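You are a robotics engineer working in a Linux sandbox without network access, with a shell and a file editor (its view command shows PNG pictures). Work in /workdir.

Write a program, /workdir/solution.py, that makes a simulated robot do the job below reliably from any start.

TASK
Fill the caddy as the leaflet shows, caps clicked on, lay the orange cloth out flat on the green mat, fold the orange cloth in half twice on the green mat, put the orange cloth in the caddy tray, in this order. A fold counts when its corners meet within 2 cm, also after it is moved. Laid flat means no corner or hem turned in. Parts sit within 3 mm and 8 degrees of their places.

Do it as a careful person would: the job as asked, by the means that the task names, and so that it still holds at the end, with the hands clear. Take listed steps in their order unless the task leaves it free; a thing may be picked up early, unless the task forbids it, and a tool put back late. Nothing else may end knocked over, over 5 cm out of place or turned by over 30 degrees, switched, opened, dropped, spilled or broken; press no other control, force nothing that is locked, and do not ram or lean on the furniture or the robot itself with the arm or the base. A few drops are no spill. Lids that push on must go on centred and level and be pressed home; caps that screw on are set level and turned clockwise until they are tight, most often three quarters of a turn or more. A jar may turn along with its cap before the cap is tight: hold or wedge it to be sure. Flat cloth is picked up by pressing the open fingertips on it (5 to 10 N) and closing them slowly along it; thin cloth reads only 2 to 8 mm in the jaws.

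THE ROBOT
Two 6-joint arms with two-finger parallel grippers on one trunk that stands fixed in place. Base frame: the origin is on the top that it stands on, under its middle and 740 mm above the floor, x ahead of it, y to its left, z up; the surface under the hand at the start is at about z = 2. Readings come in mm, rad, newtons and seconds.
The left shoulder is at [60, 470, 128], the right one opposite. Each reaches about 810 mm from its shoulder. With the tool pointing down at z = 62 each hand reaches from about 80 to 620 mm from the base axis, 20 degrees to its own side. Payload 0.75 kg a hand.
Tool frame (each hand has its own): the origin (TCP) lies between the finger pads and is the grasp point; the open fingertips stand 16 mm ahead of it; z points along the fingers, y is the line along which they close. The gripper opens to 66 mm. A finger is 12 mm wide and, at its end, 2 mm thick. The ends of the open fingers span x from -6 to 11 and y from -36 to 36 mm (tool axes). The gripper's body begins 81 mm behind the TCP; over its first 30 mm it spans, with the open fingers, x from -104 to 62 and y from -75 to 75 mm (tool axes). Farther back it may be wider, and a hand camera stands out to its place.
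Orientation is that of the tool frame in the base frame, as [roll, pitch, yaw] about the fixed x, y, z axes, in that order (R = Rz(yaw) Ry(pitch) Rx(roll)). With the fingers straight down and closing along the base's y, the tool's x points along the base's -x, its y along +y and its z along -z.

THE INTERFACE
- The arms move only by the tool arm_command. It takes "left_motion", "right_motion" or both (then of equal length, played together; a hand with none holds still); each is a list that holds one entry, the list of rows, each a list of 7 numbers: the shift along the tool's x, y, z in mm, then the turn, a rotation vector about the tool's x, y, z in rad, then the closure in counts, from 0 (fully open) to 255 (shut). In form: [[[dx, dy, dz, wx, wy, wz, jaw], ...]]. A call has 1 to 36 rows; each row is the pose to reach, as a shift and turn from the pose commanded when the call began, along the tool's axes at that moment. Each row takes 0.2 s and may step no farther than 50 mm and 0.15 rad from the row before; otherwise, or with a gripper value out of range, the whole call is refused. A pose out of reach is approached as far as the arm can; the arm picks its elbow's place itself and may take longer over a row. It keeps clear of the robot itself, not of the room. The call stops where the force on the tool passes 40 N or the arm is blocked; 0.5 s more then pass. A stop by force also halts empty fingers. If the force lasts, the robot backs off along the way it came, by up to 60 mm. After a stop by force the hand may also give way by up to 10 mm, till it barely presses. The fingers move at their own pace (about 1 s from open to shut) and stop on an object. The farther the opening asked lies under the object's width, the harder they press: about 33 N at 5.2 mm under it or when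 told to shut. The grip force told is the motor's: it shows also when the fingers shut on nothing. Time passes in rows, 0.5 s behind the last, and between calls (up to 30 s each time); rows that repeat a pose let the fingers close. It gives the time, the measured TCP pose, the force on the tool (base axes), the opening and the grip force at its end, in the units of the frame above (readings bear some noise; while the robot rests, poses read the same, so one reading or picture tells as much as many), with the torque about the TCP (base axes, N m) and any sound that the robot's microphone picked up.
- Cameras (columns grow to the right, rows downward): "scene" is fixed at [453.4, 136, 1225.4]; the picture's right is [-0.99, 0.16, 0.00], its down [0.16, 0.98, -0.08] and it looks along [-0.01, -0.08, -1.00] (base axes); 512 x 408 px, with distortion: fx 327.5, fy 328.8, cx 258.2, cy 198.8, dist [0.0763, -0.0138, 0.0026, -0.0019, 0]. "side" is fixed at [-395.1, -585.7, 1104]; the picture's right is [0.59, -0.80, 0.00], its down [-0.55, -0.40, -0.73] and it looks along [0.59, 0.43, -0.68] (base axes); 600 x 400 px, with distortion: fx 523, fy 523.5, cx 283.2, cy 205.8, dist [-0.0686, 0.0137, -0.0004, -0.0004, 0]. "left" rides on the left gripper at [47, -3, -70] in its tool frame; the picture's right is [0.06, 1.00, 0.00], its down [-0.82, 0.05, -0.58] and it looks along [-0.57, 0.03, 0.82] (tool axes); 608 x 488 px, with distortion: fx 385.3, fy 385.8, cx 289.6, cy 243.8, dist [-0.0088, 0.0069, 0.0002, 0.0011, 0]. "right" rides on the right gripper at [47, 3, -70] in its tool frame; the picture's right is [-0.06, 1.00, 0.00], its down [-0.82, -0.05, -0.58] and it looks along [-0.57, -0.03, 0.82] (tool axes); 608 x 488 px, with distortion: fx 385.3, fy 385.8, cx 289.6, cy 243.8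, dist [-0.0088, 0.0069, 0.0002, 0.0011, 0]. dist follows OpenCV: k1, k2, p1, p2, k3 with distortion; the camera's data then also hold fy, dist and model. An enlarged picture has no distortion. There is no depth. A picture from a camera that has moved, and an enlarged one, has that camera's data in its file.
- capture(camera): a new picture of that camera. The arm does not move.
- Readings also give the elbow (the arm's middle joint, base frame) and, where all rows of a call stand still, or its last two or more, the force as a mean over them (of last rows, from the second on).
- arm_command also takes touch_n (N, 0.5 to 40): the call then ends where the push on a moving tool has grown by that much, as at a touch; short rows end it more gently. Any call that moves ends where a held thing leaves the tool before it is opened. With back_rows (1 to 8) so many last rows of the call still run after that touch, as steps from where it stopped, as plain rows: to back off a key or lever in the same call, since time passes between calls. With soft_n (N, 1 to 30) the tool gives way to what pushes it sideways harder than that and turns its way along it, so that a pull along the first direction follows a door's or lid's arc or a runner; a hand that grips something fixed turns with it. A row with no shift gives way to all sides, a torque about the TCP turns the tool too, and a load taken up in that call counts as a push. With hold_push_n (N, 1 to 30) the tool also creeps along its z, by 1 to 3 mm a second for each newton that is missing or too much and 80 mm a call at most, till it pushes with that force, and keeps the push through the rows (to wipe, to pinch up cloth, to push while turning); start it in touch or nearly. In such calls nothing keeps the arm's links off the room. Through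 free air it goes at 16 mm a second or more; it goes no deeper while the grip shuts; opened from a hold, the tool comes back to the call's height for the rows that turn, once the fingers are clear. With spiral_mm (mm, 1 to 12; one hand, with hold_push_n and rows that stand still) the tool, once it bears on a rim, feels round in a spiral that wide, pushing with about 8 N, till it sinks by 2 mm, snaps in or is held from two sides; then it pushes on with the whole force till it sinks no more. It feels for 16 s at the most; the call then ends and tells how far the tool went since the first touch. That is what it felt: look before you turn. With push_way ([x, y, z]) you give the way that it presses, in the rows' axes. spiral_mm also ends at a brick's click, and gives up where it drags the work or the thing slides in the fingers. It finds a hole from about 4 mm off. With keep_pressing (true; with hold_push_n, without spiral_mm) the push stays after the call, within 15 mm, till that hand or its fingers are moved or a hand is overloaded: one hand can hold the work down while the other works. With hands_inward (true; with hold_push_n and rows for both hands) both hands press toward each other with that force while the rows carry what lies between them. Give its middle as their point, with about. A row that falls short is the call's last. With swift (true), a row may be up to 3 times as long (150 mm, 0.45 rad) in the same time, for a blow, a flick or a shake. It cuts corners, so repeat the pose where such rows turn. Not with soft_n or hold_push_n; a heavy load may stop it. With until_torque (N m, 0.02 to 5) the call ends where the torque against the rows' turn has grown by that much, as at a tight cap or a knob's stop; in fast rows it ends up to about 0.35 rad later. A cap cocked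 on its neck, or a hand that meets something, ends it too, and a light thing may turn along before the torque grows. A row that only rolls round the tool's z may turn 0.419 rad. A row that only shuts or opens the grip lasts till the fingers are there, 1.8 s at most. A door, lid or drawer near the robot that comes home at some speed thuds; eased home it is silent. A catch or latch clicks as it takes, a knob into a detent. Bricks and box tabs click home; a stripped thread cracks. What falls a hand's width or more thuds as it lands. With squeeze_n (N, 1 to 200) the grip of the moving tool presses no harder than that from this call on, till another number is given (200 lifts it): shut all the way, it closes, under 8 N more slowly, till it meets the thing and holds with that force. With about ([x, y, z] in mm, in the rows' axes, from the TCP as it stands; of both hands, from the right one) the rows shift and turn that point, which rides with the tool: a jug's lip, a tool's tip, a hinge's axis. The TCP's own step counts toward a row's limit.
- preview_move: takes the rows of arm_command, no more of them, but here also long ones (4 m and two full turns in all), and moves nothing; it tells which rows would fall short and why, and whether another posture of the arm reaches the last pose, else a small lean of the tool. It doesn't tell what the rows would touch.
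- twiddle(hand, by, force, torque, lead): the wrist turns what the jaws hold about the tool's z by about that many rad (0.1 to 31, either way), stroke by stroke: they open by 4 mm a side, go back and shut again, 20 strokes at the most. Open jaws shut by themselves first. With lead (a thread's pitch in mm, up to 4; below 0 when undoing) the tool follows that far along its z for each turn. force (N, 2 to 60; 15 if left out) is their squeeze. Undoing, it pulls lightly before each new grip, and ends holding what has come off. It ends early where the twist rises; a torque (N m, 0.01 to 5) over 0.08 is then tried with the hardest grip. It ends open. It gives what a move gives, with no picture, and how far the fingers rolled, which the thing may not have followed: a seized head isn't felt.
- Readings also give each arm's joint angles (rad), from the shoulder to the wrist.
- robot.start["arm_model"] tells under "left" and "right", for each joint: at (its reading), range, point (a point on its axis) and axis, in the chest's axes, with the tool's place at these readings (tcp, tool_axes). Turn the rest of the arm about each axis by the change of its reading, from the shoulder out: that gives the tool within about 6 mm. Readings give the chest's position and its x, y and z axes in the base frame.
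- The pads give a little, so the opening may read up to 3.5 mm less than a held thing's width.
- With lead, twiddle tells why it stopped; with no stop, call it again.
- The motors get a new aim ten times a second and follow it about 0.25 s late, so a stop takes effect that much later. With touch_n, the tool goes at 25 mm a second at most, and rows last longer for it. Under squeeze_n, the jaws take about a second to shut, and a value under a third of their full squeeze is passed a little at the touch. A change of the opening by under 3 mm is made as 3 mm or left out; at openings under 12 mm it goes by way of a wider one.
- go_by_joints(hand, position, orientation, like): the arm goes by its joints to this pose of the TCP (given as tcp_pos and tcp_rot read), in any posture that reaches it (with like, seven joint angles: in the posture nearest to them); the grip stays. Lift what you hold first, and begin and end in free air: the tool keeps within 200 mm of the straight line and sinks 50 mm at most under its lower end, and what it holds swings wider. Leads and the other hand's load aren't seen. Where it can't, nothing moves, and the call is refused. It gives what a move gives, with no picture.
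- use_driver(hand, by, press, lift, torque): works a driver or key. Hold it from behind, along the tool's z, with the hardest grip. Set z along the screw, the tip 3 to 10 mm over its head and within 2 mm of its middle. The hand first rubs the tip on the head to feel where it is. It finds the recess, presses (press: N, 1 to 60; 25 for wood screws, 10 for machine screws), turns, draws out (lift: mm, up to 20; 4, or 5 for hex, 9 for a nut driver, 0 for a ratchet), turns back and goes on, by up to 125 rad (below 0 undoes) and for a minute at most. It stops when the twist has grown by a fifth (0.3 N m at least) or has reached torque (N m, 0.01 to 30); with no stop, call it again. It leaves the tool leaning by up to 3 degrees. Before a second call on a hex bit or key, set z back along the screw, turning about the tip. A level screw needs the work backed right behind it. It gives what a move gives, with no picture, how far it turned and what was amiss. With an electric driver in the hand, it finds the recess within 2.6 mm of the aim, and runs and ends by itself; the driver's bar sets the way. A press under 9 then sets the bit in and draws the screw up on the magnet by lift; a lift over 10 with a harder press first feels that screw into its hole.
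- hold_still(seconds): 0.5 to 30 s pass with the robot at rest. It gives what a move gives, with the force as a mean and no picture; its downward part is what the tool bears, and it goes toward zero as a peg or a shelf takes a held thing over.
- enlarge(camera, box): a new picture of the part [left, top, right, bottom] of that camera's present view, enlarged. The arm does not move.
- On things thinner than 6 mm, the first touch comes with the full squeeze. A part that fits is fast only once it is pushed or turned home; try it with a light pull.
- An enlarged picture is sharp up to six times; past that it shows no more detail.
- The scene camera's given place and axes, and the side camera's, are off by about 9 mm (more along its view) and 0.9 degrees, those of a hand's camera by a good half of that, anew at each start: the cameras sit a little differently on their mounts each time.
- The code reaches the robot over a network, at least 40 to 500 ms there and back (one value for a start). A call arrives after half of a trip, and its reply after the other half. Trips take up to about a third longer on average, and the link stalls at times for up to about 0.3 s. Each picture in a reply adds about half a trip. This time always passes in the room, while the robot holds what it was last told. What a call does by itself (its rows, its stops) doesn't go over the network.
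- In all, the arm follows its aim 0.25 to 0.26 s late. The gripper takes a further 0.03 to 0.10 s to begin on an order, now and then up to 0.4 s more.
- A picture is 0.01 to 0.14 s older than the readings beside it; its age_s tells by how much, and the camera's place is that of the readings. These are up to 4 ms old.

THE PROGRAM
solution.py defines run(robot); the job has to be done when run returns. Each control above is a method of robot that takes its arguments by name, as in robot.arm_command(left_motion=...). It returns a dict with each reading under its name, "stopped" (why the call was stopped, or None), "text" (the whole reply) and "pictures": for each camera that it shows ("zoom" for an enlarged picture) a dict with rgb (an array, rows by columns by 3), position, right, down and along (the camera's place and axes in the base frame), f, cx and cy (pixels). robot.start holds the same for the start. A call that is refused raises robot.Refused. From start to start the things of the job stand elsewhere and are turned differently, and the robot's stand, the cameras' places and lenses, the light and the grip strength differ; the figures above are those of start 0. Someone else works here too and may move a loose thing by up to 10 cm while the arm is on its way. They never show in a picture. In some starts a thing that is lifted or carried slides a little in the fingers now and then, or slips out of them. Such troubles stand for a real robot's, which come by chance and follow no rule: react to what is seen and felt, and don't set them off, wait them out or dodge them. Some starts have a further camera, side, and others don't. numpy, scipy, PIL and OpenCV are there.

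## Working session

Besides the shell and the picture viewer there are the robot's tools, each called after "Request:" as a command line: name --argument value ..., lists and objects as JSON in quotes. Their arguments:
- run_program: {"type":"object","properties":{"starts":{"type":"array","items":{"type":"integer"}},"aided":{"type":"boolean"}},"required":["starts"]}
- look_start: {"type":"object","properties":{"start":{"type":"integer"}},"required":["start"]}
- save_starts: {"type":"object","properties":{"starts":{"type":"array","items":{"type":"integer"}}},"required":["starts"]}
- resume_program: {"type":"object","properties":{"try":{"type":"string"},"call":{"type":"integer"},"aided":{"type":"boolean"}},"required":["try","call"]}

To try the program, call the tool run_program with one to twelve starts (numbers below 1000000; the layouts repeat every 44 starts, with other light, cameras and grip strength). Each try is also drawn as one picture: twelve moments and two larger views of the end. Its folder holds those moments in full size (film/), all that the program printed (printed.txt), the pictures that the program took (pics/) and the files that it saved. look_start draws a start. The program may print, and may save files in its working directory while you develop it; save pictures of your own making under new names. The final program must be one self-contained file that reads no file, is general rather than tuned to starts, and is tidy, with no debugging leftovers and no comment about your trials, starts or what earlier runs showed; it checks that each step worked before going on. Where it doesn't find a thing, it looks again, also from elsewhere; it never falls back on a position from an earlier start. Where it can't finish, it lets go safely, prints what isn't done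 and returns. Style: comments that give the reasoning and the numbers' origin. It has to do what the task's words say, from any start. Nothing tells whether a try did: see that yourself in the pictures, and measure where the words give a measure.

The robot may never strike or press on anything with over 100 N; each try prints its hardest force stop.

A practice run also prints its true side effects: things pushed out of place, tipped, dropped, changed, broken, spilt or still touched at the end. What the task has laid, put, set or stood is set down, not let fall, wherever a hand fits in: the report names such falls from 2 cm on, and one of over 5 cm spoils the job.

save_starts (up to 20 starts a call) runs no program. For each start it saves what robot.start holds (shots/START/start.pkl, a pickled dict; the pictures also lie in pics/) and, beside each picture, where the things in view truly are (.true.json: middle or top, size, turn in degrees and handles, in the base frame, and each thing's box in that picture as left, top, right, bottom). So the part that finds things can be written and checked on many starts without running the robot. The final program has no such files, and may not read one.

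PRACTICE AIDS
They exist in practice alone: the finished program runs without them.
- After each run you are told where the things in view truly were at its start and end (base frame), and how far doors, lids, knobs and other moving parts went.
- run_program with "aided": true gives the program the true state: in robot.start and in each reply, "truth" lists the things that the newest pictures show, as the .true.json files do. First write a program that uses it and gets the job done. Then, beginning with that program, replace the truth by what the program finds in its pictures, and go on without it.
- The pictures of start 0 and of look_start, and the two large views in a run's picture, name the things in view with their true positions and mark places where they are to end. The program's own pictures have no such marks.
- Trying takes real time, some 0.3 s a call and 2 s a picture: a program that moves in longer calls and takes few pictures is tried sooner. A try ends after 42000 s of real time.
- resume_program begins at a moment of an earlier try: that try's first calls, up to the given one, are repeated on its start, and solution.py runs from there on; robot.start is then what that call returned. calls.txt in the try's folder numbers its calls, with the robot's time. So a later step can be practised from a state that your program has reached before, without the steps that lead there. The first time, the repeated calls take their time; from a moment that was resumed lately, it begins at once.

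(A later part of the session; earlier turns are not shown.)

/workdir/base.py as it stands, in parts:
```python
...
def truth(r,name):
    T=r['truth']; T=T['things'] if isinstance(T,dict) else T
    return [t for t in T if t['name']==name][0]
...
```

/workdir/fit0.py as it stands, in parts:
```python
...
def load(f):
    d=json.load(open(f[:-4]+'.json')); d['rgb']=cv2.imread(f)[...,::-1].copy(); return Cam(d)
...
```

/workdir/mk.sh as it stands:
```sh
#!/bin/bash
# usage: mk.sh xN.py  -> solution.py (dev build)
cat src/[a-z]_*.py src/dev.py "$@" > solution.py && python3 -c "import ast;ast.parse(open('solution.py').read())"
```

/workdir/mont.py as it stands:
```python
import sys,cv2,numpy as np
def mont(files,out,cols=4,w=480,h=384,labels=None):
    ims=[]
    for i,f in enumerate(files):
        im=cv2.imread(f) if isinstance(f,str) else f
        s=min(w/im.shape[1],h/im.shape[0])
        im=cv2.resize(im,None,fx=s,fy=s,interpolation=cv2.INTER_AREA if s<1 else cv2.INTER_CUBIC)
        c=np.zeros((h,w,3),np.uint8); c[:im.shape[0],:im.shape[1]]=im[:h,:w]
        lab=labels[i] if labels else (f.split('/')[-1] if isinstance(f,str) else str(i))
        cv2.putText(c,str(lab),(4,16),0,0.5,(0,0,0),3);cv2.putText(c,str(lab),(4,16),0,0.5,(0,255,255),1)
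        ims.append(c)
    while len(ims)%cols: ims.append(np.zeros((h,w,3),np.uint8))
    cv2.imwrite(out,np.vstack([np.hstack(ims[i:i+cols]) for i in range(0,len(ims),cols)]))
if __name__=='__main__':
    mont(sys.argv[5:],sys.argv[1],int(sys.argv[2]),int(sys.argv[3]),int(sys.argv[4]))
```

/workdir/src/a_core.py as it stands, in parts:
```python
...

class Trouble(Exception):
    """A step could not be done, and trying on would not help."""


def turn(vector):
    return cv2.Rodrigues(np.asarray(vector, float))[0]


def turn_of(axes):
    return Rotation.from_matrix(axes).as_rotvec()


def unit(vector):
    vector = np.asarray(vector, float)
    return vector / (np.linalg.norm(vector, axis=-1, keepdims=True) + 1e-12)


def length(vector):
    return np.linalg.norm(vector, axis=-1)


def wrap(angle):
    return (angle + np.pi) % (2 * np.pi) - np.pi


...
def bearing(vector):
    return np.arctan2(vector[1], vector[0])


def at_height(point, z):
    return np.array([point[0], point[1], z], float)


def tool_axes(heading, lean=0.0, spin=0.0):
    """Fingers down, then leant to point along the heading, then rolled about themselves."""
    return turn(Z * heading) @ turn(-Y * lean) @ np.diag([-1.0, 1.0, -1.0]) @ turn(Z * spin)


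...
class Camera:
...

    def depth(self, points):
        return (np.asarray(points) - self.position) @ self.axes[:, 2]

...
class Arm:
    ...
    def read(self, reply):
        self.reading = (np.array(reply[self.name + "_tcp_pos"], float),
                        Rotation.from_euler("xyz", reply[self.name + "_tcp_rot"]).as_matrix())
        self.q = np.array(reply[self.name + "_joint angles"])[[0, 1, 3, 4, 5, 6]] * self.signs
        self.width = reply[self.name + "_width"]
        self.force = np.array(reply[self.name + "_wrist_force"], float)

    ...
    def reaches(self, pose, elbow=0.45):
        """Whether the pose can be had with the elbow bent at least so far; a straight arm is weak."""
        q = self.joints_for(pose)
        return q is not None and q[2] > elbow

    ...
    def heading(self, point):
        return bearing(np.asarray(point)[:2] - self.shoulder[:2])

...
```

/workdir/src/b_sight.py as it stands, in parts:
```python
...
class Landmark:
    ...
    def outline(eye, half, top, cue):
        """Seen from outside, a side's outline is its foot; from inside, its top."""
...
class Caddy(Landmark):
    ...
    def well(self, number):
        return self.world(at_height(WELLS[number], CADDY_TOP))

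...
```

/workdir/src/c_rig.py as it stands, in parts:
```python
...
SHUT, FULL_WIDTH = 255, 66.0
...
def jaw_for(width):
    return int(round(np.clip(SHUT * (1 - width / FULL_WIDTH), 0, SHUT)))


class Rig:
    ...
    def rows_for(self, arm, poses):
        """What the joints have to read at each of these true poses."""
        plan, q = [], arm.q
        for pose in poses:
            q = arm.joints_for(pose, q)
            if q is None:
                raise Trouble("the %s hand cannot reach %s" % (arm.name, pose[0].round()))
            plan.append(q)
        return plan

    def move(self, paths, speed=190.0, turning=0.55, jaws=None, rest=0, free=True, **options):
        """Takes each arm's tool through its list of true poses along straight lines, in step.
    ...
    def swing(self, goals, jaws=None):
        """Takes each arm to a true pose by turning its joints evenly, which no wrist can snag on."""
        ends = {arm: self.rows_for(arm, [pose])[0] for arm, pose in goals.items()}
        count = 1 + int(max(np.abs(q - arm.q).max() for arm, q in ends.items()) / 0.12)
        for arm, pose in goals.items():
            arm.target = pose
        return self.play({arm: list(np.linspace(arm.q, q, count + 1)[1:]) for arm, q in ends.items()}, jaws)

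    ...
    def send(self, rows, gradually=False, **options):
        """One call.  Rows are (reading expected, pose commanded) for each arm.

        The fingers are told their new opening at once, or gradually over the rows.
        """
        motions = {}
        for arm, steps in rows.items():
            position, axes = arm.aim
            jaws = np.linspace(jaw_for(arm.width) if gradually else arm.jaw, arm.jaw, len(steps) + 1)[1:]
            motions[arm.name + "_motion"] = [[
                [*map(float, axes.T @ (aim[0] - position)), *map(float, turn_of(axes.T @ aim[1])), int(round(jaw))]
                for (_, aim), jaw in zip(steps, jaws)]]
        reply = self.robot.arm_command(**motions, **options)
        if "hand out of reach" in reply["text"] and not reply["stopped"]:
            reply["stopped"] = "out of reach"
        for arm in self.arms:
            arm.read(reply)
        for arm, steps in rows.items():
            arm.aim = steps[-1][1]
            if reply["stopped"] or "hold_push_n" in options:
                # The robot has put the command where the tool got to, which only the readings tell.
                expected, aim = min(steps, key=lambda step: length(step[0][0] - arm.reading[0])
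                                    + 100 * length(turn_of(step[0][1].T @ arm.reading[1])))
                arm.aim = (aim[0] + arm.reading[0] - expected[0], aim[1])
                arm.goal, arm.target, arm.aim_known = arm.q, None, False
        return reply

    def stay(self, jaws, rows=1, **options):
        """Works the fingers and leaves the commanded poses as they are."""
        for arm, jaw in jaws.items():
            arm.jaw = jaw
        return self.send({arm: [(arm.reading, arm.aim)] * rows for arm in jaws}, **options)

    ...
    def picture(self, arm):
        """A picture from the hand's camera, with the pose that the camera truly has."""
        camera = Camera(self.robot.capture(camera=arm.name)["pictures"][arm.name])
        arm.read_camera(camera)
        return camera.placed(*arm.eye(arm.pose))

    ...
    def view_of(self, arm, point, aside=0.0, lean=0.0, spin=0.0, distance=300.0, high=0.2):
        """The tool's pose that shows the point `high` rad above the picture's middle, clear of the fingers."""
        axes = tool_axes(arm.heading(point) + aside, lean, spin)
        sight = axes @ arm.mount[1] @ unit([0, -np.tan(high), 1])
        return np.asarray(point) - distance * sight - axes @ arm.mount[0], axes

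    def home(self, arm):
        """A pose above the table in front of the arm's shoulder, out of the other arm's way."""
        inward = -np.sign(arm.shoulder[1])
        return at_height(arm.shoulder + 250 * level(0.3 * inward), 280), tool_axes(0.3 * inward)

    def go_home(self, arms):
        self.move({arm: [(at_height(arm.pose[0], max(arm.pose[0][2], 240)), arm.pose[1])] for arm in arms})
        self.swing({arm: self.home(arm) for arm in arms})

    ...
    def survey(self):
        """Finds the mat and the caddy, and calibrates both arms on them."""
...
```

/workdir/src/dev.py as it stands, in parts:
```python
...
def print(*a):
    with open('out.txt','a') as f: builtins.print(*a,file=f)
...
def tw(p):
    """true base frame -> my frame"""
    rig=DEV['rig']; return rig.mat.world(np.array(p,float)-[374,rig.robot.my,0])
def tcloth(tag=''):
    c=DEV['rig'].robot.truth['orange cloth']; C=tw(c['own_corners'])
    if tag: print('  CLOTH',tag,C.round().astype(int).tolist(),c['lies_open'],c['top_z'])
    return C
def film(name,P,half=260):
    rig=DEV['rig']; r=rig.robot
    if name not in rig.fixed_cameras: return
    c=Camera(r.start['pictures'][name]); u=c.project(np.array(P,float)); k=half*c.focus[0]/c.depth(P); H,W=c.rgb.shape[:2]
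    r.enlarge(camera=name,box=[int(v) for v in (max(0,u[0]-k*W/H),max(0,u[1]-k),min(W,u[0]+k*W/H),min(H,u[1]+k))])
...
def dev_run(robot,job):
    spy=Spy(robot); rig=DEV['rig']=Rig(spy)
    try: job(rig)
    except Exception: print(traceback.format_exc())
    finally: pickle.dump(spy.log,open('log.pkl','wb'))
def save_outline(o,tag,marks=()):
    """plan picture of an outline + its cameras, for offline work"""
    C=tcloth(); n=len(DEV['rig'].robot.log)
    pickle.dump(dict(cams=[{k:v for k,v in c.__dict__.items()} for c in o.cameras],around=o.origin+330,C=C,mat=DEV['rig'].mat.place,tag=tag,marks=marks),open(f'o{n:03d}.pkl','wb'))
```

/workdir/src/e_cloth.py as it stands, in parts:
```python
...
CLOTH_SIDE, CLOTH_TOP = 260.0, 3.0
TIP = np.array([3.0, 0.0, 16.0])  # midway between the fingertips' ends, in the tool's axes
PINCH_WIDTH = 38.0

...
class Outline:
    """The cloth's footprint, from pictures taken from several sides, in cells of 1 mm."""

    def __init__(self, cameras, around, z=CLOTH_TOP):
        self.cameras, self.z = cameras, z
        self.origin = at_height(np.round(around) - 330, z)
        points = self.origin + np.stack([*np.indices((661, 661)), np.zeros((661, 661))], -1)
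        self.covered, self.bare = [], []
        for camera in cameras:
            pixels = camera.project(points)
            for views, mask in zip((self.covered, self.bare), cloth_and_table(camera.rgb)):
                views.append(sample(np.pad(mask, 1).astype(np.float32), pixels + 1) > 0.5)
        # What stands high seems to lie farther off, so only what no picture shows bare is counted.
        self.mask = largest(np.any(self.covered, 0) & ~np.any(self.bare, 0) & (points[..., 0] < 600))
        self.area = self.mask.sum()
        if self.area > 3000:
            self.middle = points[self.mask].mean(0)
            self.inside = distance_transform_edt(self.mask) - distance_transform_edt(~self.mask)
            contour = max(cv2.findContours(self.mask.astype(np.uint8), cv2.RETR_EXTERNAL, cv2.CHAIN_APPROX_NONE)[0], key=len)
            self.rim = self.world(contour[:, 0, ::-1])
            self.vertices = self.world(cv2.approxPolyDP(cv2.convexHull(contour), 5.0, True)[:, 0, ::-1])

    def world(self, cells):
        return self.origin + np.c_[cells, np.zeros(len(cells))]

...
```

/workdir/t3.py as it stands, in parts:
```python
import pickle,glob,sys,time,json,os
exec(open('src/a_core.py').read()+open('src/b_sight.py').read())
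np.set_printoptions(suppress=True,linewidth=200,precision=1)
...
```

```bash
cd /workdir && python3 - <<'E'
import glob,cv2
from mont import mont
fs=[];lab=[]
for s in (0,1,2,3,4,5):
    z=sorted(glob.glob(f'runs/011_start{s}/pics/*.png')); z=[f for f in z if '000_' not in f]
    k=[i for i,f in enumerate(z) if 'right' in f]
    fs+= [z[k[7]],z[k[8]]]; lab+=[f'{s} heap',f'{s} after']
mont(fs,'v/a.png',4,400,321,lab)
E
```

```text
(no output)
```

```bash
cd /workdir && python3 - <<'E'
import pickle,re,glob
seen=set()
for f in sorted(glob.glob('runs/011_*/log.pkl')):
    for i,l in enumerate(pickle.load(open(f,'rb'))):
        for line in l['text'].split('\n'):
            if re.match(r'^(time_s|left_|right_|chest|truth)',line) or 'allow a turn' in line: continue
            k=re.sub(r'[-\d.]+','N',line)
            if k not in seen: seen.add(k); print(f[5:15],i+1,l['stopped'],'|',line[:200])
E
grep "^  #\|TEXT" runs/011_start5/out.txt | grep -v sight | cut -c1-150 | tail -22
python3 - <<'E'
import glob,sys
sys.path.insert(0,'/workdir')
from mont import mont
z=[f for f in sorted(glob.glob('/workdir/runs/011_start5/pics/*.png')) if '000_' not in f]
mont(z[-6:],'/workdir/v/a.png',3,500,400)
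E
```

```text
011_start0 3 None | taken
011_start0 43 None | 1.81 times; it has an f, cx and cy of its own
011_start0 44 None | right hand out of reach, approached as far as the arm can: row 10 (row 10: the arm would meet the other arm; short by 15.0 mm and 0.0 rad)
011_start0 47 None | left hand out of reach, approached as far as the arm can: row 3 (row 3: the arm would meet the other arm; short by 25.0 mm and 0.052 rad)
011_start1 53 stopped in row 2 (left hand): the arm was blocked (arm near the other arm); the commanded pose is now the measured one | stops so far: 1
011_start1 53 stopped in row 2 (left hand): the arm was blocked (arm near the other arm); the commanded pose is now the measured one | stopped in row 2 (left hand): the arm was blocked (arm near the other arm); the commanded pose is now the measured one
011_start2 48 stopped in row 11 (right hand): the force on the tool passed its limit at 50 N (the readings are from after the stop) (hand on the other arm); the commanded pose is now the measured one | stops so far: 1, the hardest at 50 N
011_start2 48 stopped in row 11 (right hand): the force on the tool passed its limit at 50 N (the readings are from after the stop) (hand on the other arm); the commanded pose is now the measured one | stopped in row 11 (right hand): the force on the tool passed its limit at 50 N (the readings are from after the stop) (hand on the other arm); the commanded pose is now the measured one
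011_start2 88 stopped in row 1 (left hand): the force on the tool passed its limit at 42 N (the readings are from after the stop); the commanded pose is now the measured one | stopped in row 1 (left hand): the force on the tool passed its limit at 42 N (the readings are from after the stop); the commanded pose is now the measured one
011_start3 53 stopped in row 1 (left hand): the arm was blocked (hand on the other arm); the commanded pose is now the measured one | stopped in row 1 (left hand): the arm was blocked (hand on the other arm); the commanded pose is now the measured one
011_start3 54 stopped in row 10 (right hand): the arm was blocked (hand on the other arm); the commanded pose is now the measured one | the left wrist leant on something, up to 34 N
011_start3 54 stopped in row 10 (right hand): the arm was blocked (hand on the other arm); the commanded pose is now the measured one | hardest press of base, trunk or arm so far: 31 N
011_start3 54 stopped in row 10 (right hand): the arm was blocked (hand on the other arm); the commanded pose is now the measured one | stopped in row 10 (right hand): the arm was blocked (hand on the other arm); the commanded pose is now the measured one
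  #102 t=167.9 w=1203 r n=1 jaw=108 p=[251.2 -67.1  22.7] err=[-0.8 -2.9 -3.3] F=[-2.5, -5.8, -0.1] wd=38.0 
  #103 t=168.9 w=1212 l n=1 jaw=108 p=[425.9  -8.7  25. ] err=[-0.6  0.7 -1.1] F=[-6.5, 9.6, 0.9] wd=38.0 
  #103 t=168.9 w=1212 r n=1 jaw=108 p=[251.  -66.6  25. ] err=[-1.1 -2.5 -1. ] F=[0.3, 1.5, -2.9] wd=38.0 
  #104 t=169.8 w=1216 r n=1 jaw=108 p=[251.8 -64.9  25.6] err=[-0.3 -0.8 -0.4] F=[-3.1, -6.1, 0.2] wd=38.0 
  #105 t=171.3 w=1228 l n=4 jaw=108 p=[428.5 -11.8  19.8] err=[ 2.  -2.3 -6.3] F=[-8.5, 10.7, 4.1] wd=38.0 {'hold_push_n': 6}
  #105 t=171.3 w=1228 r n=4 jaw=108 p=[253.1 -62.1  20.1] err=[ 1.   2.1 -5.9] F=[-1.8, -3.8, 7.1] wd=38.0 {'hold_push_n': 6}
  #106 t=173.2 w=1255 l n=6 jaw=255 p=[427.8 -18.   19.8] err= F=[9.2, -6.1, 8.2] wd=2.6 {'hold_push_n': 6}
  #106 t=173.2 w=1255 r n=6 jaw=255 p=[263.2 -54.9  19.6] err= F=[-5.8, -6.6, 8.5] wd=6.3 {'hold_push_n': 6}
  #107 t=174.3 w=1275 l n=2 jaw=255 p=[427.8 -18.   19.8] err= F=[7.4, -5.7, 7.3] wd=2.6 
  #107 t=174.3 w=1275 r n=2 jaw=255 p=[263.2 -54.9  19.6] err= F=[-5.5, -7.5, 8.9] wd=6.3 
  #108 t=178.8 w=1334 l n=19 jaw=255 p=[133.7  79.8 287.8] err=[-15.5  -0.8 -16.2] F=[2.4, -7.0, 3.1] wd=1.7 
  #108 t=178.8 w=1334 r n=19 jaw=255 p=[152.  -89.9 301.9] err=[ 7.1 -4.6 -2.1] F=[2.1, 7.9, 4.1] wd=2.0 
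  #110 t=183.5 w=1395 l n=18 jaw=255 p=[460.8  81.2  20.2] err=[-18.4  -2.8  -3.8] F=[-9.9, 8.9, 7.6] wd=1.7 
  #110 t=183.5 w=1395 r n=18 jaw=255 p=[483.5 -89.8  21.2] err=[ 8.5 -7.9 -2.8] F=[-9.5, -8.7, 1.5] wd=2.0 
  #111 t=185.4 w=1419 l n=6 jaw=108 p=[459.4  92.6  18.7] err=[-19.8   8.5  -5.3] F=[5.7, -10.0, 6.0] wd=37.0 
  #111 t=185.4 w=1419 r n=6 jaw=108 p=[481.4 -98.5  19.7] err=[  6.5 -16.6  -4.3] F=[7.4, 10.0, 5.3] wd=37.6 
  #112 t=186.9 w=1434 l n=4 jaw=108 p=[462.1 106.  120.2] err=[-15.4   1.9 -19. ] F=[0.1, 0.5, -3.6] wd=37.6 
  #112 t=186.9 w=1434 r n=4 jaw=108 p=[ 480.8 -105.9  132. ] err=[ 6.6 -3.9 -6.7] F=[-0.4, 0.4, -2.8] wd=38.0 
  #113 t=190.2 w=1443 l n=13 jaw=0 p=[314.9 114.9 239.7] err=[ 64.6 -36.7 -79.4] F=[4.8, -7.3, 2.2] wd=65.7 
  #113 t=190.2 w=1443 r n=13 jaw=0 p=[ 337.  -113.6  267. ] err=[ 86.7  38.3 -52.1] F=[6.4, 7.5, 3.8] wd=66.0 
  #114 t=192.6 w=1451 l n=8 jaw=0 p=[233.3 152.3 305.4] err=[-17.    0.7 -13.8] F=[4.4, -6.0, 4.3] wd=65.7 
  #114 t=192.6 w=1451 r n=8 jaw=0 p=[ 250.8 -151.6  323.4] err=[0.6 0.3 4.3] F=[3.9, 4.9, 4.3] wd=66.0 
```

View /workdir/v/a.png

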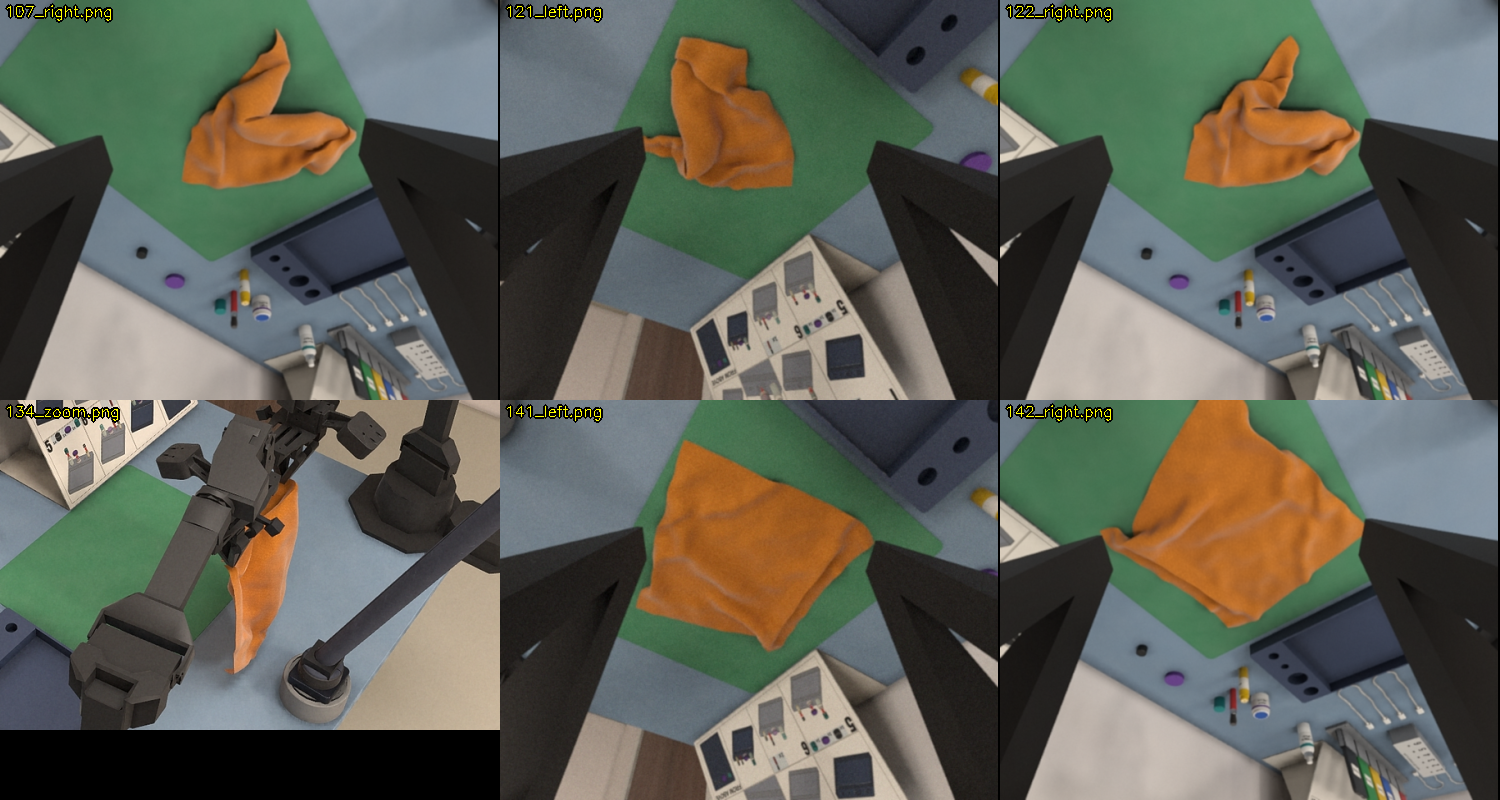

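```bash
cd /workdir
python3 - <<'E'
s=open('src/a_core.py').read()
s=s.replace('''class Trouble(Exception):
    """A step could not be done, and trying on would not help."""
''','''class Trouble(Exception):
    """A step could not be done, and trying on would not help."""


class Setback(Trouble):
    """An attempt went wrong, and another may go better."""
''')
open('src/a_core.py','w').write(s)
s=open('src/c_rig.py').read()
a=s.index('        for arm, steps in rows.items():\n            arm.aim = steps[-1][1]'); b=s.index('    def stay(')
s=s[:a]+'''        for arm, steps in rows.items():
            expected, arm.aim = steps[-1]
            if reply["stopped"]:
                # The robot has put the command where the tool got to, which only the readings tell.
                expected, aim = min(steps, key=lambda step: length(step[0][0] - arm.reading[0])
                                    + 100 * length(turn_of(step[0][1].T @ arm.reading[1])))
                arm.aim = (aim[0] + arm.reading[0] - expected[0], aim[1])
            elif "hold_push_n" in options:
                ahead = arm.aim[1][:, 2]
                arm.aim = (arm.aim[0] + ahead * (ahead @ (arm.reading[0] - expected[0])), arm.aim[1])
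            else:
                continue
            arm.goal, arm.target, arm.aim_known = arm.q, None, False
        if reply["stopped"] and "touch_n" not in options and "spiral_mm" not in options:
            raise Setback("a move was stopped: " + reply["stopped"])
        return reply

'''+s[b:]
s=s.replace('raise Trouble("the %s hand cannot reach','raise Setback("the %s hand cannot reach')
open('src/c_rig.py','w').write(s)

s=open('src/e_cloth.py').read()
a=s.index('    def depth(self, points):'); 
s=s[:a]+'''    def inward(self, vertex):
        """The bisector of the footprint's corner at this vertex."""
        near = self.cells[length(self.cells - vertex) < 35]
        return unit(near.mean(0) - vertex)


def hand_at(arm, tip, yaw, grounded=False):
    """The pose with the fingertips at `tip`, leaning as little as the reach asks; None beyond it.

    On the table the hand leans only about the line of its fingertips, so that both touch.
    """
    own = arm.heading(tip)
    for lean in np.arange(0, 0.61 if grounded else 1.01, 0.05):
        axes = tool_axes(yaw, lean * np.sign(np.cos(yaw - own))) if grounded else tool_axes(own, lean, own - yaw)
        pose = tip - axes @ TIP, axes
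        if arm.reaches(pose, 0.65):
            return pose
    return None


class Pinch:
    """A hand's hold on a vertex of the cloth: where its fingertips meet, and how the hand is turned."""

    def __init__(self, arm, vertex, inward, yaw):
        self.arm, self.vertex, self.inward, self.yaw = arm, vertex, inward, yaw

    @property
    def point(self):
        return self.vertex + PINCH_DEPTH * self.inward

    def moved(self, point, angle):
        inward = turn(Z * angle) @ self.inward
        return Pinch(self.arm, point - PINCH_DEPTH * inward, inward, self.yaw + angle)

    def pose(self, height=0.0, grounded=False):
        return hand_at(self.arm, self.point + Z * height, self.yaw, grounded)


def plan_pinch(arm, outline, vertex, angle=0.0):
    """The fingers close across the vertex's bisector, or as near to that as the reach allows.

    Of the two yaws that do so, the hand takes the one that suits a later turn by `angle`.
    """
    inward = outline.inward(vertex)
    own = arm.heading(vertex) - angle / 2
    for twist in (0, 0.25, -0.25, 0.5, -0.5, 0.75, -0.75):
        pinch = Pinch(arm, vertex, inward, own + wrap(2 * (bearing(inward) + twist - own)) / 2)
        if pinch.pose(0, True) and pinch.pose(45, True):
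            return pinch
    return None


class ClothWork:
    def __init__(self, rig):
        self.rig, self.mat = rig, rig.mat
        # The cloth is laid toward the robot and toward its middle line, where both arms reach well.
        self.spot = self.mat.world([-15, np.clip(-self.mat.place[1], -50, 50), CLOTH_TOP])

    def look(self, around):
        rig, views = self.rig, {}
        for arm in rig.arms:
            poses = [rig.view_of(arm, around, 0, lean, 0, 470, 0.05) for lean in np.arange(0.0, 0.9, 0.1)]
            views[arm] = next((pose for pose in poses if arm.reaches(pose, 0.6)), rig.home(arm))
        rig.swing(views, jaws={arm: 0 for arm in rig.arms})
        return Outline([rig.look(arm) for arm in rig.arms], around)

    def take(self, pinches):
        """Presses the open fingertips on the cloth and closes them along it."""
        rig, arms = self.rig, [p.arm for p in pinches]
        rig.swing({**{arm: rig.home(arm) for arm in rig.arms}, **{p.arm: p.pose(110) for p in pinches}})
        for p in pinches:
            # A look from close by tells best where the vertex is, and whether it is still there.
            close = Outline([rig.picture(p.arm)], p.vertex, 50)
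            near = close.cells[length(close.cells - p.vertex) < 30]
            if len(near) < 30:
                raise Setback("the cloth is not where it was")
            outermost = near[(near @ p.inward) < (near @ p.inward).min() + 2].mean(0)
            print('  refine', outermost - p.vertex)
            p.vertex = outermost
        rig.move({p.arm: [p.pose(45, True)] for p in pinches}, jaws={arm: jaw_for(PINCH_WIDTH) for arm in arms})
        grounds = {p.arm: p.pose(0, True) for p in pinches}
        rig.move({arm: [(place - 5 * axes[:, 2], axes)] for arm, (place, axes) in grounds.items()}, speed=100, free=False)
        rig.stay({arm: arm.jaw for arm in arms}, rows=4, hold_push_n=6)
        self.note("pressed")
        # Two hands that gather the same edge have to give way to each other.
        middle = np.mean([p.point for p in pinches], 0)
        self.slide({p.arm: 9 * unit(middle - p.point) for p in pinches}, SHUT, hold_push_n=6)
        self.note("shut")
        if any(arm.width < 0.7 for arm in arms):
            raise Setback("the pinch missed the cloth")

    def slide(self, shifts, jaw, **options):
        """Works the fingers slowly while the hands shift."""
        rows = {}
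        for arm, shift in shifts.items():
            arm.jaw = jaw
            rows[arm] = [tuple((place + share * shift, axes) for place, axes in (arm.reading, arm.aim))
                         for share in np.linspace(0, 1, 7)[1:]]
        self.rig.send(rows, gradually=True, **options)
        for arm in shifts:
            arm.goal, arm.target, arm.aim_known = arm.q, None, False

    def release(self, pinches):
        middle = np.mean([p.point for p in pinches], 0)
        self.slide({p.arm: 6 * unit(p.point - middle) for p in pinches}, jaw_for(PINCH_WIDTH + 6), **self.variant)
        self.rig.move({p.arm: [p.pose(40), p.pose(120)] for p in pinches})

    def trail(self, arm, outline, vertex):
        """Hangs the cloth from one vertex and trails it out across the mat."""
        way = -np.sign(arm.shoulder[1]) * Y
        pinch = plan_pinch(arm, outline, vertex)
        self.take([pinch])
        end = self.spot + 120 * way - 20 * X
        start = end - 430 * way
        self.rig.move({arm: [pinch.pose(40, True), pinch.moved((pinch.point + start) / 2, 0).pose(220),
                             pinch.moved(start, 0).pose(375)]}, speed=160, rest=3)
        self.note("hang")
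        laid = pinch.moved(end, 0)
        self.rig.move({arm: [pinch.moved(end - 230 * way, 0).pose(170), pinch.moved(end - 40 * way, 0).pose(15),
                             laid.pose(6)]}, speed=150, free=False)
        self.note("trailed")
        self.rig.stay({arm: jaw_for(PINCH_WIDTH)})
        self.rig.move({arm: [laid.pose(120)]})

    def plan_lay(self, outline, first, second, slack):
        """Pinches at two vertices, and the stages by which they take up `slack` and lay the cloth."""
        if first[1] < second[1]:
            first, second = second, first
        angle = wrap(bearing(self.mat.axes[:, 1]) - bearing(first - second))
        pinches = [plan_pinch(arm, outline, vertex, angle) for arm, vertex in zip(self.rig.arms, (first, second))]
        if None in pinches or length(pinches[0].point - pinches[1].point) < 175:
            return None
        line, middle = pinches[0].point - pinches[1].point, (pinches[0].point + pinches[1].point) / 2
        angle = wrap(bearing(self.mat.axes[:, 1]) - bearing(line))
        # The hands lead and the cloth follows them, with the same face up as before.
        lead = self.mat.axes[:, 0] * np.sign((middle - outline.middle) @ np.cross(line, Z))
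        end = self.spot + (CLOTH_SIDE / 2 - 15) * lead
        start = end - (340 if lead[0] > 0 else 290) * lead

        def held(place, share):
            half = turn(Z * angle * share) @ unit(line) * (length(line) - 18 + slack * share) / 2
            return [p.moved(place + side * half, angle * share) for p, side in zip(pinches, (1, -1))]

        stages = [(held(middle, 0), 40)]
        stages += [(held(middle + (start - middle) * share, share), min(280, 60 + 330 * share))
                   for share in (0.25, 0.5, 0.75, 1)]
        stages += [(held((start + end) / 2, 1), 115), (held(end - 35 * lead, 1), 14), (held(end, 1), 5)]
        paths = {p.arm: [pair[k].pose(height) for pair, height in stages] for k, p in enumerate(pinches)}
        if any(pose is None for path in paths.values() for pose in path):
            return None
        return pinches, paths, held(end, 1)

    def lay(self, pinches, paths, ends):
        self.take(pinches)
        self.rig.move({arm: path[:5] for arm, path in paths.items()}, speed=160, turning=0.8, rest=3)
        self.note("hang2")
        self.rig.move({arm: path[5:] for arm, path in paths.items()}, speed=130, free=False)
        self.note("laid")
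        self.release(ends)

    def note(self, tag):
        pass
'''
s=s.replace('PINCH_WIDTH = 38.0','PINCH_WIDTH, PINCH_DEPTH = 38.0, 17.0')
s=s.replace('''    def __init__(self, cameras, around, z=CLOTH_TOP):
        self.cameras, self.z = cameras, z
        self.origin = at_height(np.round(around) - 330, z)
        points = self.origin + np.stack([*np.indices((661, 661)), np.zeros((661, 661))], -1)''','''    def __init__(self, cameras, around, half=330, z=CLOTH_TOP):
        self.cameras, self.z = cameras, z
        self.origin = at_height(np.round(around) - half, z)
        size = (2 * half + 1,) * 2
        points = self.origin + np.stack([*np.indices(size), np.zeros(size)], -1)''')
s=s.replace('''        self.area = self.mask.sum()
        if self.area > 3000:
            self.middle = points[self.mask].mean(0)
            self.inside = distance_transform_edt(self.mask) - distance_transform_edt(~self.mask)
''','''        self.cells = points[self.mask]
        self.area = len(self.cells)
        if self.area > 100:
            self.middle = self.cells.mean(0)
''')
open('src/e_cloth.py','w').write(s)
E
cat > x4.py <<'E'
def _note(self,tag):
    tcloth(tag)
    if tag in('hang2',): film('side',np.mean(tcloth(),0),240)
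    if tag in('shut','laid') and all(a.jaw>100 for a in self.rig.arms): self.rig.picture(self.rig.left); self.rig.picture(self.rig.right)
ClothWork.note=_note
def job(rig):
    r=rig.robot; r.quiet=True; rig.survey(); r.quiet=False; w=ClothWork(rig)
    w.variant={'hold_push_n':3} if int(r.truth['screen spray']['centre'][1])%2 else {}; print('VARIANT',w.variant)
    around=at_height(tw(r.truth['orange cloth']['centre']),3); flats=0
    for rnd in range(6):
        o=w.look(around); C=tcloth('round %d area %d'%(rnd,o.area)); around=w.spot
        V=o.vertices; d=length(V[:,None]-C[None]); true=(d.min(1)<9)&(d.min(1)<=d.min(0)[d.argmin(1)]); idx=d.argmin(1)
        print('  V',[(v[:2].astype(int).tolist(),int(i) if t else None) for v,t,i in zip(V,true,idx)])
        if true.sum()==4 and r.truth['orange cloth']['lies_open']>.93:
            save_outline(o,'flat'); print('FLAT sides',length(C-np.roll(C,1,0))); break
        best=(0,None)
        for i in range(len(V)):
            for j in range(i):
                D=length(V[i]-V[j]); adj=true[i] and true[j] and (idx[i]-idx[j])%2==1
                if D<190 or D>305 or (true[i] and true[j] and not adj) or rnd==0 or not(true[i] or true[j]): continue
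                s=(o.rim-V[i])@np.cross(Z,unit(V[j]-V[i])); over=min(s.max(),-s.min())
                sc=300+100*(int(true[i])+int(true[j]))-2*over-abs(D-260)-30*abs(unit(V[i]-V[j])[0])-0.05*(V[i][0]+V[j][0])
                if sc>best[0]:
                    pp=w.plan_lay(o,V[i],V[j],max(0,265-D) if adj else 0)
                    if pp: best=(sc,pp,i,j,adj,D)
        try:
            if best[1]:
                sc,pp,i,j,adj,D=best; print('  PAIR',V[i],V[j],'adj',adj,'D',D,'score',sc)
                save_outline(o,'pair',[(p.vertex,p.point) for p in pp[0]]); w.lay(*pp)
            else:
                k=np.argmax(true*100+length(V-o.middle)-1000*np.array([plan_pinch(rig.right,o,v) is None for v in V])); print('  SINGLE',V[k]); save_outline(o,'single',[(V[k],V[k])])
                w.trail(rig.right,o,V[k]); around=w.spot-60*Y
        except Setback as e:
            print('  SETBACK',e); rig.stay({a:0 for a in rig.arms}); rig.go_home(rig.arms); around=at_height(o.middle,3)
    else:
        o=w.look(around); tcloth('end area %d'%o.area); save_outline(o,'end')
def run(robot): dev_run(robot,job)
E
sed -i 's/around=o.origin+330/around=o.origin+330/' src/dev.py
./mk.sh x4.py && export OMP_NUM_THREADS=1; CLOTH=360,-60,0.5,130,130 python3 smoke.py runs/008_start0 33; cut -c1-200 /tmp/smoke/out.txt | grep -v "^  #\|CLOTH" | tail -20
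```

```text
  V [([186, -9], 3), ([412, 115], 0), ([534, -110], 1), ([309, -233], 2)]
  PAIR [ 309. -233.    3.] [186.  -9.   3.] adj True D 255.54842985234717 score 453.96404741264433
  refine [0.  0.4 0. ]
  refine [-0.4 -1.   0. ]
  V [([186, -8], 3), ([412, 115], 0), ([534, -110], 1), ([309, -234], 2)]
  PAIR [ 309. -234.    3.] [186.  -8.   3.] adj True D 257.30332294783915 score 455.54615821375955
  refine [ 0.  -0.6  0. ]
  refine [-0.4  0.   0. ]
  V [([186, -8], 3), ([412, 115], 0), ([534, -110], 1), ([309, -234], 2)]
  PAIR [ 309. -234.    3.] [186.  -8.   3.] adj True D 257.30332294783915 score 455.54615821375955
  refine [ 0.  -0.6  0. ]
  refine [-0.4  0.   0. ]
  V [([186, -8], 3), ([412, 115], 0), ([534, -110], 1), ([309, -234], 2)]
  PAIR [ 309. -234.    3.] [186.  -8.   3.] adj True D 257.30332294783915 score 455.54615821375955
  refine [ 0.  -0.6  0. ]
  refine [-0.4  0.   0. ]
  V [([186, -8], 3), ([412, 115], 0), ([534, -110], 1), ([309, -234], 2)]
  PAIR [ 309. -234.    3.] [186.  -8.   3.] adj True D 257.30332294783915 score 455.54615821375955
  refine [ 0.  -0.6  0. ]
  refine [-0.4  0.   0. ]
```

Request:
run_program --starts '[0,1,2,3,4,5]' --aided true

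```text
start 0: the program ran to its end; ended at 158 s after 100 calls; force stops 0; side effects: ck cloth is still touched; picture: runs/012_start0/film.png
truly, at the start (base frame, mm): screen spray middle [521.0, 206.0, 45.0], turned 75.0 degrees; putty pot middle [591.0, 72.0, 22.0], turned -143.0 degrees; red dust brush middle [535.0, 291.0, 39.0], turned -65.0 degrees; yellow swab tube middle [617.0, 315.0, 35.0], turned 80.0 degrees; teal spray cap middle [651.0, 364.0, 13.0], turned 139.0 degrees; purple pot cap middle [592.0, 159.0, 5.0], turned -45.0 degrees; black tube cap middle [646.0, 234.0, 7.0], turned 14.0 degrees; orange cloth middle [360.0, -372.0, 21.0], its own corners [[334.0, -402.0, 1.0], [409.0, -458.0, 1.0], [375.0, -459.0, 14.0], [321.0, -250.0, 1.0]], 24% lying open; green mat top [374.0, -40.0, 2.0], turned -90.0 degrees; caddy tray top [306.0, 280.0, 4.0], turned -90.0 degrees; test charger middle [345.0, 795.0, 19.0], turned -90.0 degrees; yellow mended phone middle [467.0, 755.0, 77.0], turned -90.0 degrees; green mended phone middle [467.0, 675.0, 77.0], turned -90.0 degrees; blue mended phone middle [467.0, 835.0, 77.0], turned -90.0 degrees; charging lead plug middle [282.0, 602.0, 4.0], turned 0.0 degrees; charging lead plug middle [324.0, 602.0, 4.0], turned 0.0 degrees
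truly, at the end (base frame, mm): screen spray middle [521.0, 206.0, 45.0], turned 75.0 degrees; putty pot middle [591.0, 72.0, 22.0], turned -143.0 degrees; red dust brush middle [535.0, 291.0, 39.0], turned -65.0 degrees; yellow swab tube middle [617.0, 315.0, 35.0], turned 80.0 degrees; teal spray cap middle [651.0, 364.0, 13.0], turned 139.0 degrees; purple pot cap middle [592.0, 159.0, 5.0], turned -45.0 degrees; black tube cap middle [646.0, 234.0, 7.0], turned 14.0 degrees; orange cloth middle [364.0, -19.0, 10.0], its own corners [[466.0, 115.0, 4.0], [473.0, -107.0, 3.0], [297.0, 8.0, 13.0], [222.0, 71.0, 4.0]], 56% lying open; green mat top [374.0, -40.0, 2.0], turned -90.0 degrees; caddy tray top [306.0, 280.0, 4.0], turned -90.0 degrees; care caddy middle [337.0, 280.0, 12.0], turned -90.0 degrees; white charging lead middle [381.0, 494.0, 2.0]; caddy leaflet middle [646.0, -275.0, 133.0], turned -90.0 degrees; white charging lead middle [225.0, 494.0, 2.0]; white charging lead middle [303.0, 494.0, 2.0]

start 1: the program ran to its end; ended at 139 s after 89 calls; force stops 0; side effects: ck cloth is still touched; picture: runs/012_start1/film.png
truly, at the start (base frame, mm): screen spray middle [573.0, 208.0, 45.0], turned 158.0 degrees; putty pot middle [521.0, 387.0, 22.0], turned 178.0 degrees; red dust brush middle [519.0, 222.0, 39.0], turned -114.0 degrees; yellow swab tube middle [658.0, 302.0, 35.0], turned -37.0 degrees; teal spray cap middle [674.0, 208.0, 13.0], turned -160.0 degrees; purple pot cap middle [593.0, 134.0, 5.0], turned -78.0 degrees; black tube cap middle [538.0, 263.0, 7.0], turned -82.0 degrees; orange cloth middle [294.0, -382.0, 20.0], its own corners [[275.0, -410.0, 1.0], [361.0, -463.0, 1.0], [296.0, -453.0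, 14.0], [293.0, -292.0, 1.0]], 20% lying open; green mat top [374.0, -40.0, 2.0], turned -90.0 degrees; caddy tray top [306.0, 280.0, 4.0], turned -90.0 degrees; test charger middle [345.0, 795.0, 19.0], turned -90.0 degrees; yellow mended phone middle [467.0, 755.0, 77.0], turned -90.0 degrees; green mended phone middle [467.0, 675.0, 77.0], turned -90.0 degrees; blue mended phone middle [467.0, 835.0, 77.0], turned -90.0 degrees; charging lead plug middle [324.0, 602.0, 4.0], turned 0.0 degrees; charging lead plug middle [282.0, 602.0, 4.0], turned 0.0 degrees
truly, at the end (base frame, mm): screen spray middle [573.0, 208.0, 45.0], turned 158.0 degrees; putty pot middle [521.0, 387.0, 22.0], turned 178.0 degrees; red dust brush middle [519.0, 222.0, 39.0], turned -114.0 degrees; yellow swab tube middle [658.0, 302.0, 35.0], turned -37.0 degrees; teal spray cap middle [674.0, 208.0, 13.0], turned -160.0 degrees; purple pot cap middle [593.0, 134.0, 5.0], turned -78.0 degrees; black tube cap middle [538.0, 263.0, 7.0], turned -82.0 degrees; orange cloth middle [364.0, 32.0, 10.0], its own corners [[449.0, -113.0, 17.0], [460.0, 80.0, 10.0], [316.0, 108.0, 3.0], [207.0, -18.0, 4.0]], 59% lying open; green mat top [374.0, -40.0, 2.0], turned -90.0 degrees; caddy tray top [306.0, 280.0, 4.0], turned -90.0 degrees; caddy leaflet middle [646.0, -285.0, 133.0], turned -90.0 degrees; care caddy middle [337.0, 280.0, 12.0], turned -90.0 degrees

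start 2: the program ran to its end; ended at 179 s after 90 calls; force stops 0; side effects: none; picture: runs/012_start2/film.png
truly, at the start (base frame, mm): screen spray middle [657.0, 304.0, 45.0], turned -129.0 degrees; putty pot middle [499.0, 484.0, 22.0], turned -152.0 degrees; red dust brush middle [663.0, 216.0, 39.0], turned -74.0 degrees; yellow swab tube middle [504.0, 308.0, 35.0], turned -109.0 degrees; teal spray cap middle [672.0, 74.0, 13.0], turned -77.0 degrees; purple pot cap middle [609.0, 366.0, 5.0], turned -14.0 degrees; black tube cap middle [547.0, 377.0, 7.0], turned -16.0 degrees; orange cloth middle [294.0, -376.0, 21.0], its own corners [[261.0, -414.0, 1.0], [331.0, -473.0, 1.0], [273.0, -443.0, 45.0], [328.0, -278.0, 1.0]], 22% lying open; green mat top [374.0, -40.0, 2.0], turned -90.0 degrees; caddy tray top [306.0, 280.0, 4.0], turned -90.0 degrees; yellow mended phone middle [467.0, 755.0, 77.0], turned -90.0 degrees; green mended phone middle [467.0, 675.0, 77.0], turned -90.0 degrees; test charger middle [345.0, 795.0, 19.0], turned -90.0 degrees; blue mended phone middle [467.0, 835.0, 77.0], turned -90.0 degrees; black mended phone middle [467.0, 595.0, 77.0], turned -90.0 degrees; charging lead plug middle [324.0, 602.0, 4.0], turned 0.0 degrees
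truly, at the end (base frame, mm): screen spray middle [657.0, 304.0, 45.0], turned -129.0 degrees; putty pot middle [499.0, 484.0, 22.0], turned -152.0 degrees; red dust brush middle [663.0, 216.0, 39.0], turned -74.0 degrees; yellow swab tube middle [504.0, 308.0, 35.0], turned -109.0 degrees; teal spray cap middle [672.0, 74.0, 13.0], turned -77.0 degrees; purple pot cap middle [609.0, 366.0, 5.0], turned -14.0 degrees; black tube cap middle [547.0, 377.0, 7.0], turned -16.0 degrees; orange cloth middle [327.0, -43.0, 9.0], its own corners [[370.0, -98.0, 4.0], [336.0, 146.0, 19.0], [397.0, -92.0, 4.0], [238.0, -194.0, 20.0]], 52% lying open; green mat top [374.0, -40.0, 2.0], turned -90.0 degrees; caddy tray top [306.0, 280.0, 4.0], turned -90.0 degrees; care caddy middle [337.0, 280.0, 12.0], turned -90.0 degrees; white charging lead middle [303.0, 494.0, 2.0]; white charging lead middle [381.0, 494.0, 2.0]; white charging lead middle [225.0, 494.0, 2.0]; black mended phone middle [467.0, 595.0, 77.0], turned -90.0 degrees; charging lead plug middle [324.0, 602.0, 4.0], turned 0.0 degrees

start 3: the program ran to its end; ended at 252 s after 136 calls; force stops 0; side effects: none; picture: runs/012_start3/film.png
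truly, at the start (base frame, mm): screen spray middle [657.0, 239.0, 45.0], turned -93.0 degrees; putty pot middle [585.0, 358.0, 22.0], turned 84.0 degrees; red dust brush middle [504.0, 371.0, 39.0], turned -60.0 degrees; yellow swab tube middle [523.0, 313.0, 35.0], turned -42.0 degrees; teal spray cap middle [686.0, 397.0, 13.0], turned -120.0 degrees; purple pot cap middle [633.0, 92.0, 5.0], turned -174.0 degrees; black tube cap middle [713.0, 249.0, 7.0], turned 69.0 degrees; orange cloth middle [344.0, -389.0, 18.0], its own corners [[312.0, -400.0, 1.0], [357.0, -495.0, 4.0], [304.0, -448.0, 12.0], [396.0, -293.0, 1.0]], 24% lying open; green mat top [374.0, -40.0, 2.0], turned -90.0 degrees; caddy tray top [306.0, 280.0, 4.0], turned -90.0 degrees; test charger middle [345.0, 795.0, 19.0], turned -90.0 degrees; yellow mended phone middle [467.0, 755.0, 77.0], turned -90.0 degrees; blue mended phone middle [467.0, 835.0, 77.0], turned -90.0 degrees; green mended phone middle [467.0, 675.0, 77.0], turned -90.0 degrees; charging lead plug middle [282.0, 602.0, 4.0], turned 0.0 degrees; charging lead plug middle [324.0, 602.0, 4.0], turned 0.0 degrees
truly, at the end (base frame, mm): screen spray middle [657.0, 239.0, 45.0], turned -93.0 degrees; putty pot middle [585.0, 358.0, 22.0], turned 84.0 degrees; red dust brush middle [504.0, 371.0, 39.0], turned -60.0 degrees; yellow swab tube middle [523.0, 313.0, 35.0], turned -42.0 degrees; teal spray cap middle [686.0, 397.0, 13.0], turned -120.0 degrees; purple pot cap middle [633.0, 92.0, 5.0], turned -174.0 degrees; black tube cap middle [713.0, 249.0, 7.0], turned 69.0 degrees; orange cloth middle [343.0, -2.0, 5.0], its own corners [[215.0, -144.0, 5.0], [482.0, -129.0, 10.0], [478.0, 123.0, 5.0], [224.0,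 122.0, 32.0]], 90% lying open; green mat top [374.0, -40.0, 2.0], turned -90.0 degrees; caddy tray top [306.0, 280.0, 4.0], turned -90.0 degrees; care caddy middle [337.0, 280.0, 12.0], turned -90.0 degrees

start 4: the program ran to its end; ended at 334 s after 158 calls; force stops 0; side effects: none; picture: runs/012_start4/film.png
truly, at the start (base frame, mm): screen spray middle [591.0, 235.0, 45.0], turned 178.0 degrees; putty pot middle [669.0, 275.0, 22.0], turned -3.0 degrees; red dust brush middle [560.0, 317.0, 39.0], turned -81.0 degrees; yellow swab tube middle [461.0, 411.0, 35.0], turned 150.0 degrees; teal spray cap middle [656.0, -19.0, 13.0], turned -50.0 degrees; purple pot cap middle [680.0, 442.0, 5.0], turned -62.0 degrees; black tube cap middle [689.0, 157.0, 7.0], turned 75.0 degrees; orange cloth middle [283.0, -396.0, 15.0], its own corners [[262.0, -416.0, 1.0], [351.0, -465.0, 1.0], [293.0, -464.0, 33.0], [276.0, -298.0, 1.0]], 21% lying open; green mat top [374.0, -40.0, 2.0], turned -90.0 degrees; caddy tray top [306.0, 280.0, 4.0], turned -90.0 degrees; yellow mended phone middle [467.0, 755.0, 77.0], turned -90.0 degrees; green mended phone middle [467.0, 675.0, 77.0], turned -90.0 degrees; test charger middle [345.0, 795.0, 19.0], turned -90.0 degrees; blue mended phone middle [467.0, 835.0, 77.0], turned -90.0 degrees; black mended phone middle [467.0, 595.0, 77.0], turned -90.0 degrees; charging lead plug middle [324.0, 602.0, 4.0], turned 0.0 degrees
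truly, at the end (base frame, mm): screen spray middle [591.0, 235.0, 45.0], turned 178.0 degrees; putty pot middle [669.0, 275.0, 22.0], turned -3.0 degrees; red dust brush middle [560.0, 317.0, 39.0], turned -81.0 degrees; yellow swab tube middle [461.0, 411.0, 35.0], turned 150.0 degrees; teal spray cap middle [656.0, -19.0, 13.0], turned -50.0 degrees; purple pot cap middle [680.0, 442.0, 5.0], turned -62.0 degrees; black tube cap middle [689.0, 157.0, 7.0], turned 75.0 degrees; orange cloth middle [358.0, -15.0, 5.0], its own corners [[230.0, 121.0, 10.0], [226.0, -142.0, 6.0], [487.0, -152.0, 3.0], [489.0, 123.0, 3.0]], 92% lying open; green mat top [374.0, -40.0, 2.0], turned -90.0 degrees; caddy tray top [306.0, 280.0, 4.0], turned -90.0 degrees; care caddy middle [337.0, 280.0, 12.0], turned -90.0 degrees

start 5: the program ran to its end; ended at 213 s after 129 calls; force stops 1, the hardest at 50 N; side effects: ck cloth is still touched; picture: runs/012_start5/film.png
truly, at the start (base frame, mm): screen spray middle [532.0, 505.0, 45.0], turned -39.0 degrees; putty pot middle [546.0, 335.0, 22.0], turned -46.0 degrees; red dust brush middle [575.0, 276.0, 39.0], turned -83.0 degrees; yellow swab tube middle [516.0, 231.0, 35.0], turned 42.0 degrees; teal spray cap middle [621.0, 288.0, 13.0], turned -82.0 degrees; purple pot cap middle [640.0, 168.0, 5.0], turned 141.0 degrees; black tube cap middle [624.0, 67.0, 7.0], turned 113.0 degrees; orange cloth middle [403.0, -366.0, 23.0], its own corners [[360.0, -384.0, 1.0], [413.0, -471.0, 1.0], [366.0, -425.0, 32.0], [434.0, -295.0, 1.0]], 20% lying open; green mat top [374.0, -40.0, 2.0], turned -90.0 degrees; caddy tray top [306.0, 280.0, 4.0], turned -90.0 degrees; care caddy middle [337.0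, 280.0, 12.0], turned -90.0 degrees; white charging lead middle [381.0, 494.0, 2.0]; white charging lead middle [303.0, 494.0, 2.0]; caddy leaflet middle [646.0, -285.0, 133.0], turned -90.0 degrees; white charging lead middle [225.0, 494.0, 2.0]; black mended phone middle [467.0, 595.0, 77.0], turned -90.0 degrees
truly, at the end (base frame, mm): screen spray middle [532.0, 505.0, 45.0], turned -39.0 degrees; putty pot middle [546.0, 335.0, 22.0], turned -46.0 degrees; red dust brush middle [575.0, 276.0, 39.0], turned -83.0 degrees; yellow swab tube middle [516.0, 231.0, 35.0], turned 42.0 degrees; teal spray cap middle [621.0, 288.0, 13.0], turned -82.0 degrees; purple pot cap middle [640.0, 168.0, 5.0], turned 141.0 degrees; black tube cap middle [624.0, 67.0, 7.0], turned 113.0 degrees; orange cloth middle [351.0, 0.0, 5.0], its own corners [[246.0, 51.0, 3.0], [234.0, -116.0, 19.0], [486.0, -123.0, 2.0], [484.0, 87.0, 17.0]], 79% lying open; green mat top [374.0, -40.0, 2.0], turned -90.0 degrees; caddy tray top [306.0, 280.0, 4.0], turned -90.0 degrees; caddy leaflet middle [646.0, -285.0, 133.0], turned -90.0 degrees; care caddy middle [337.0, 280.0, 12.0], turned -90.0 degrees
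```

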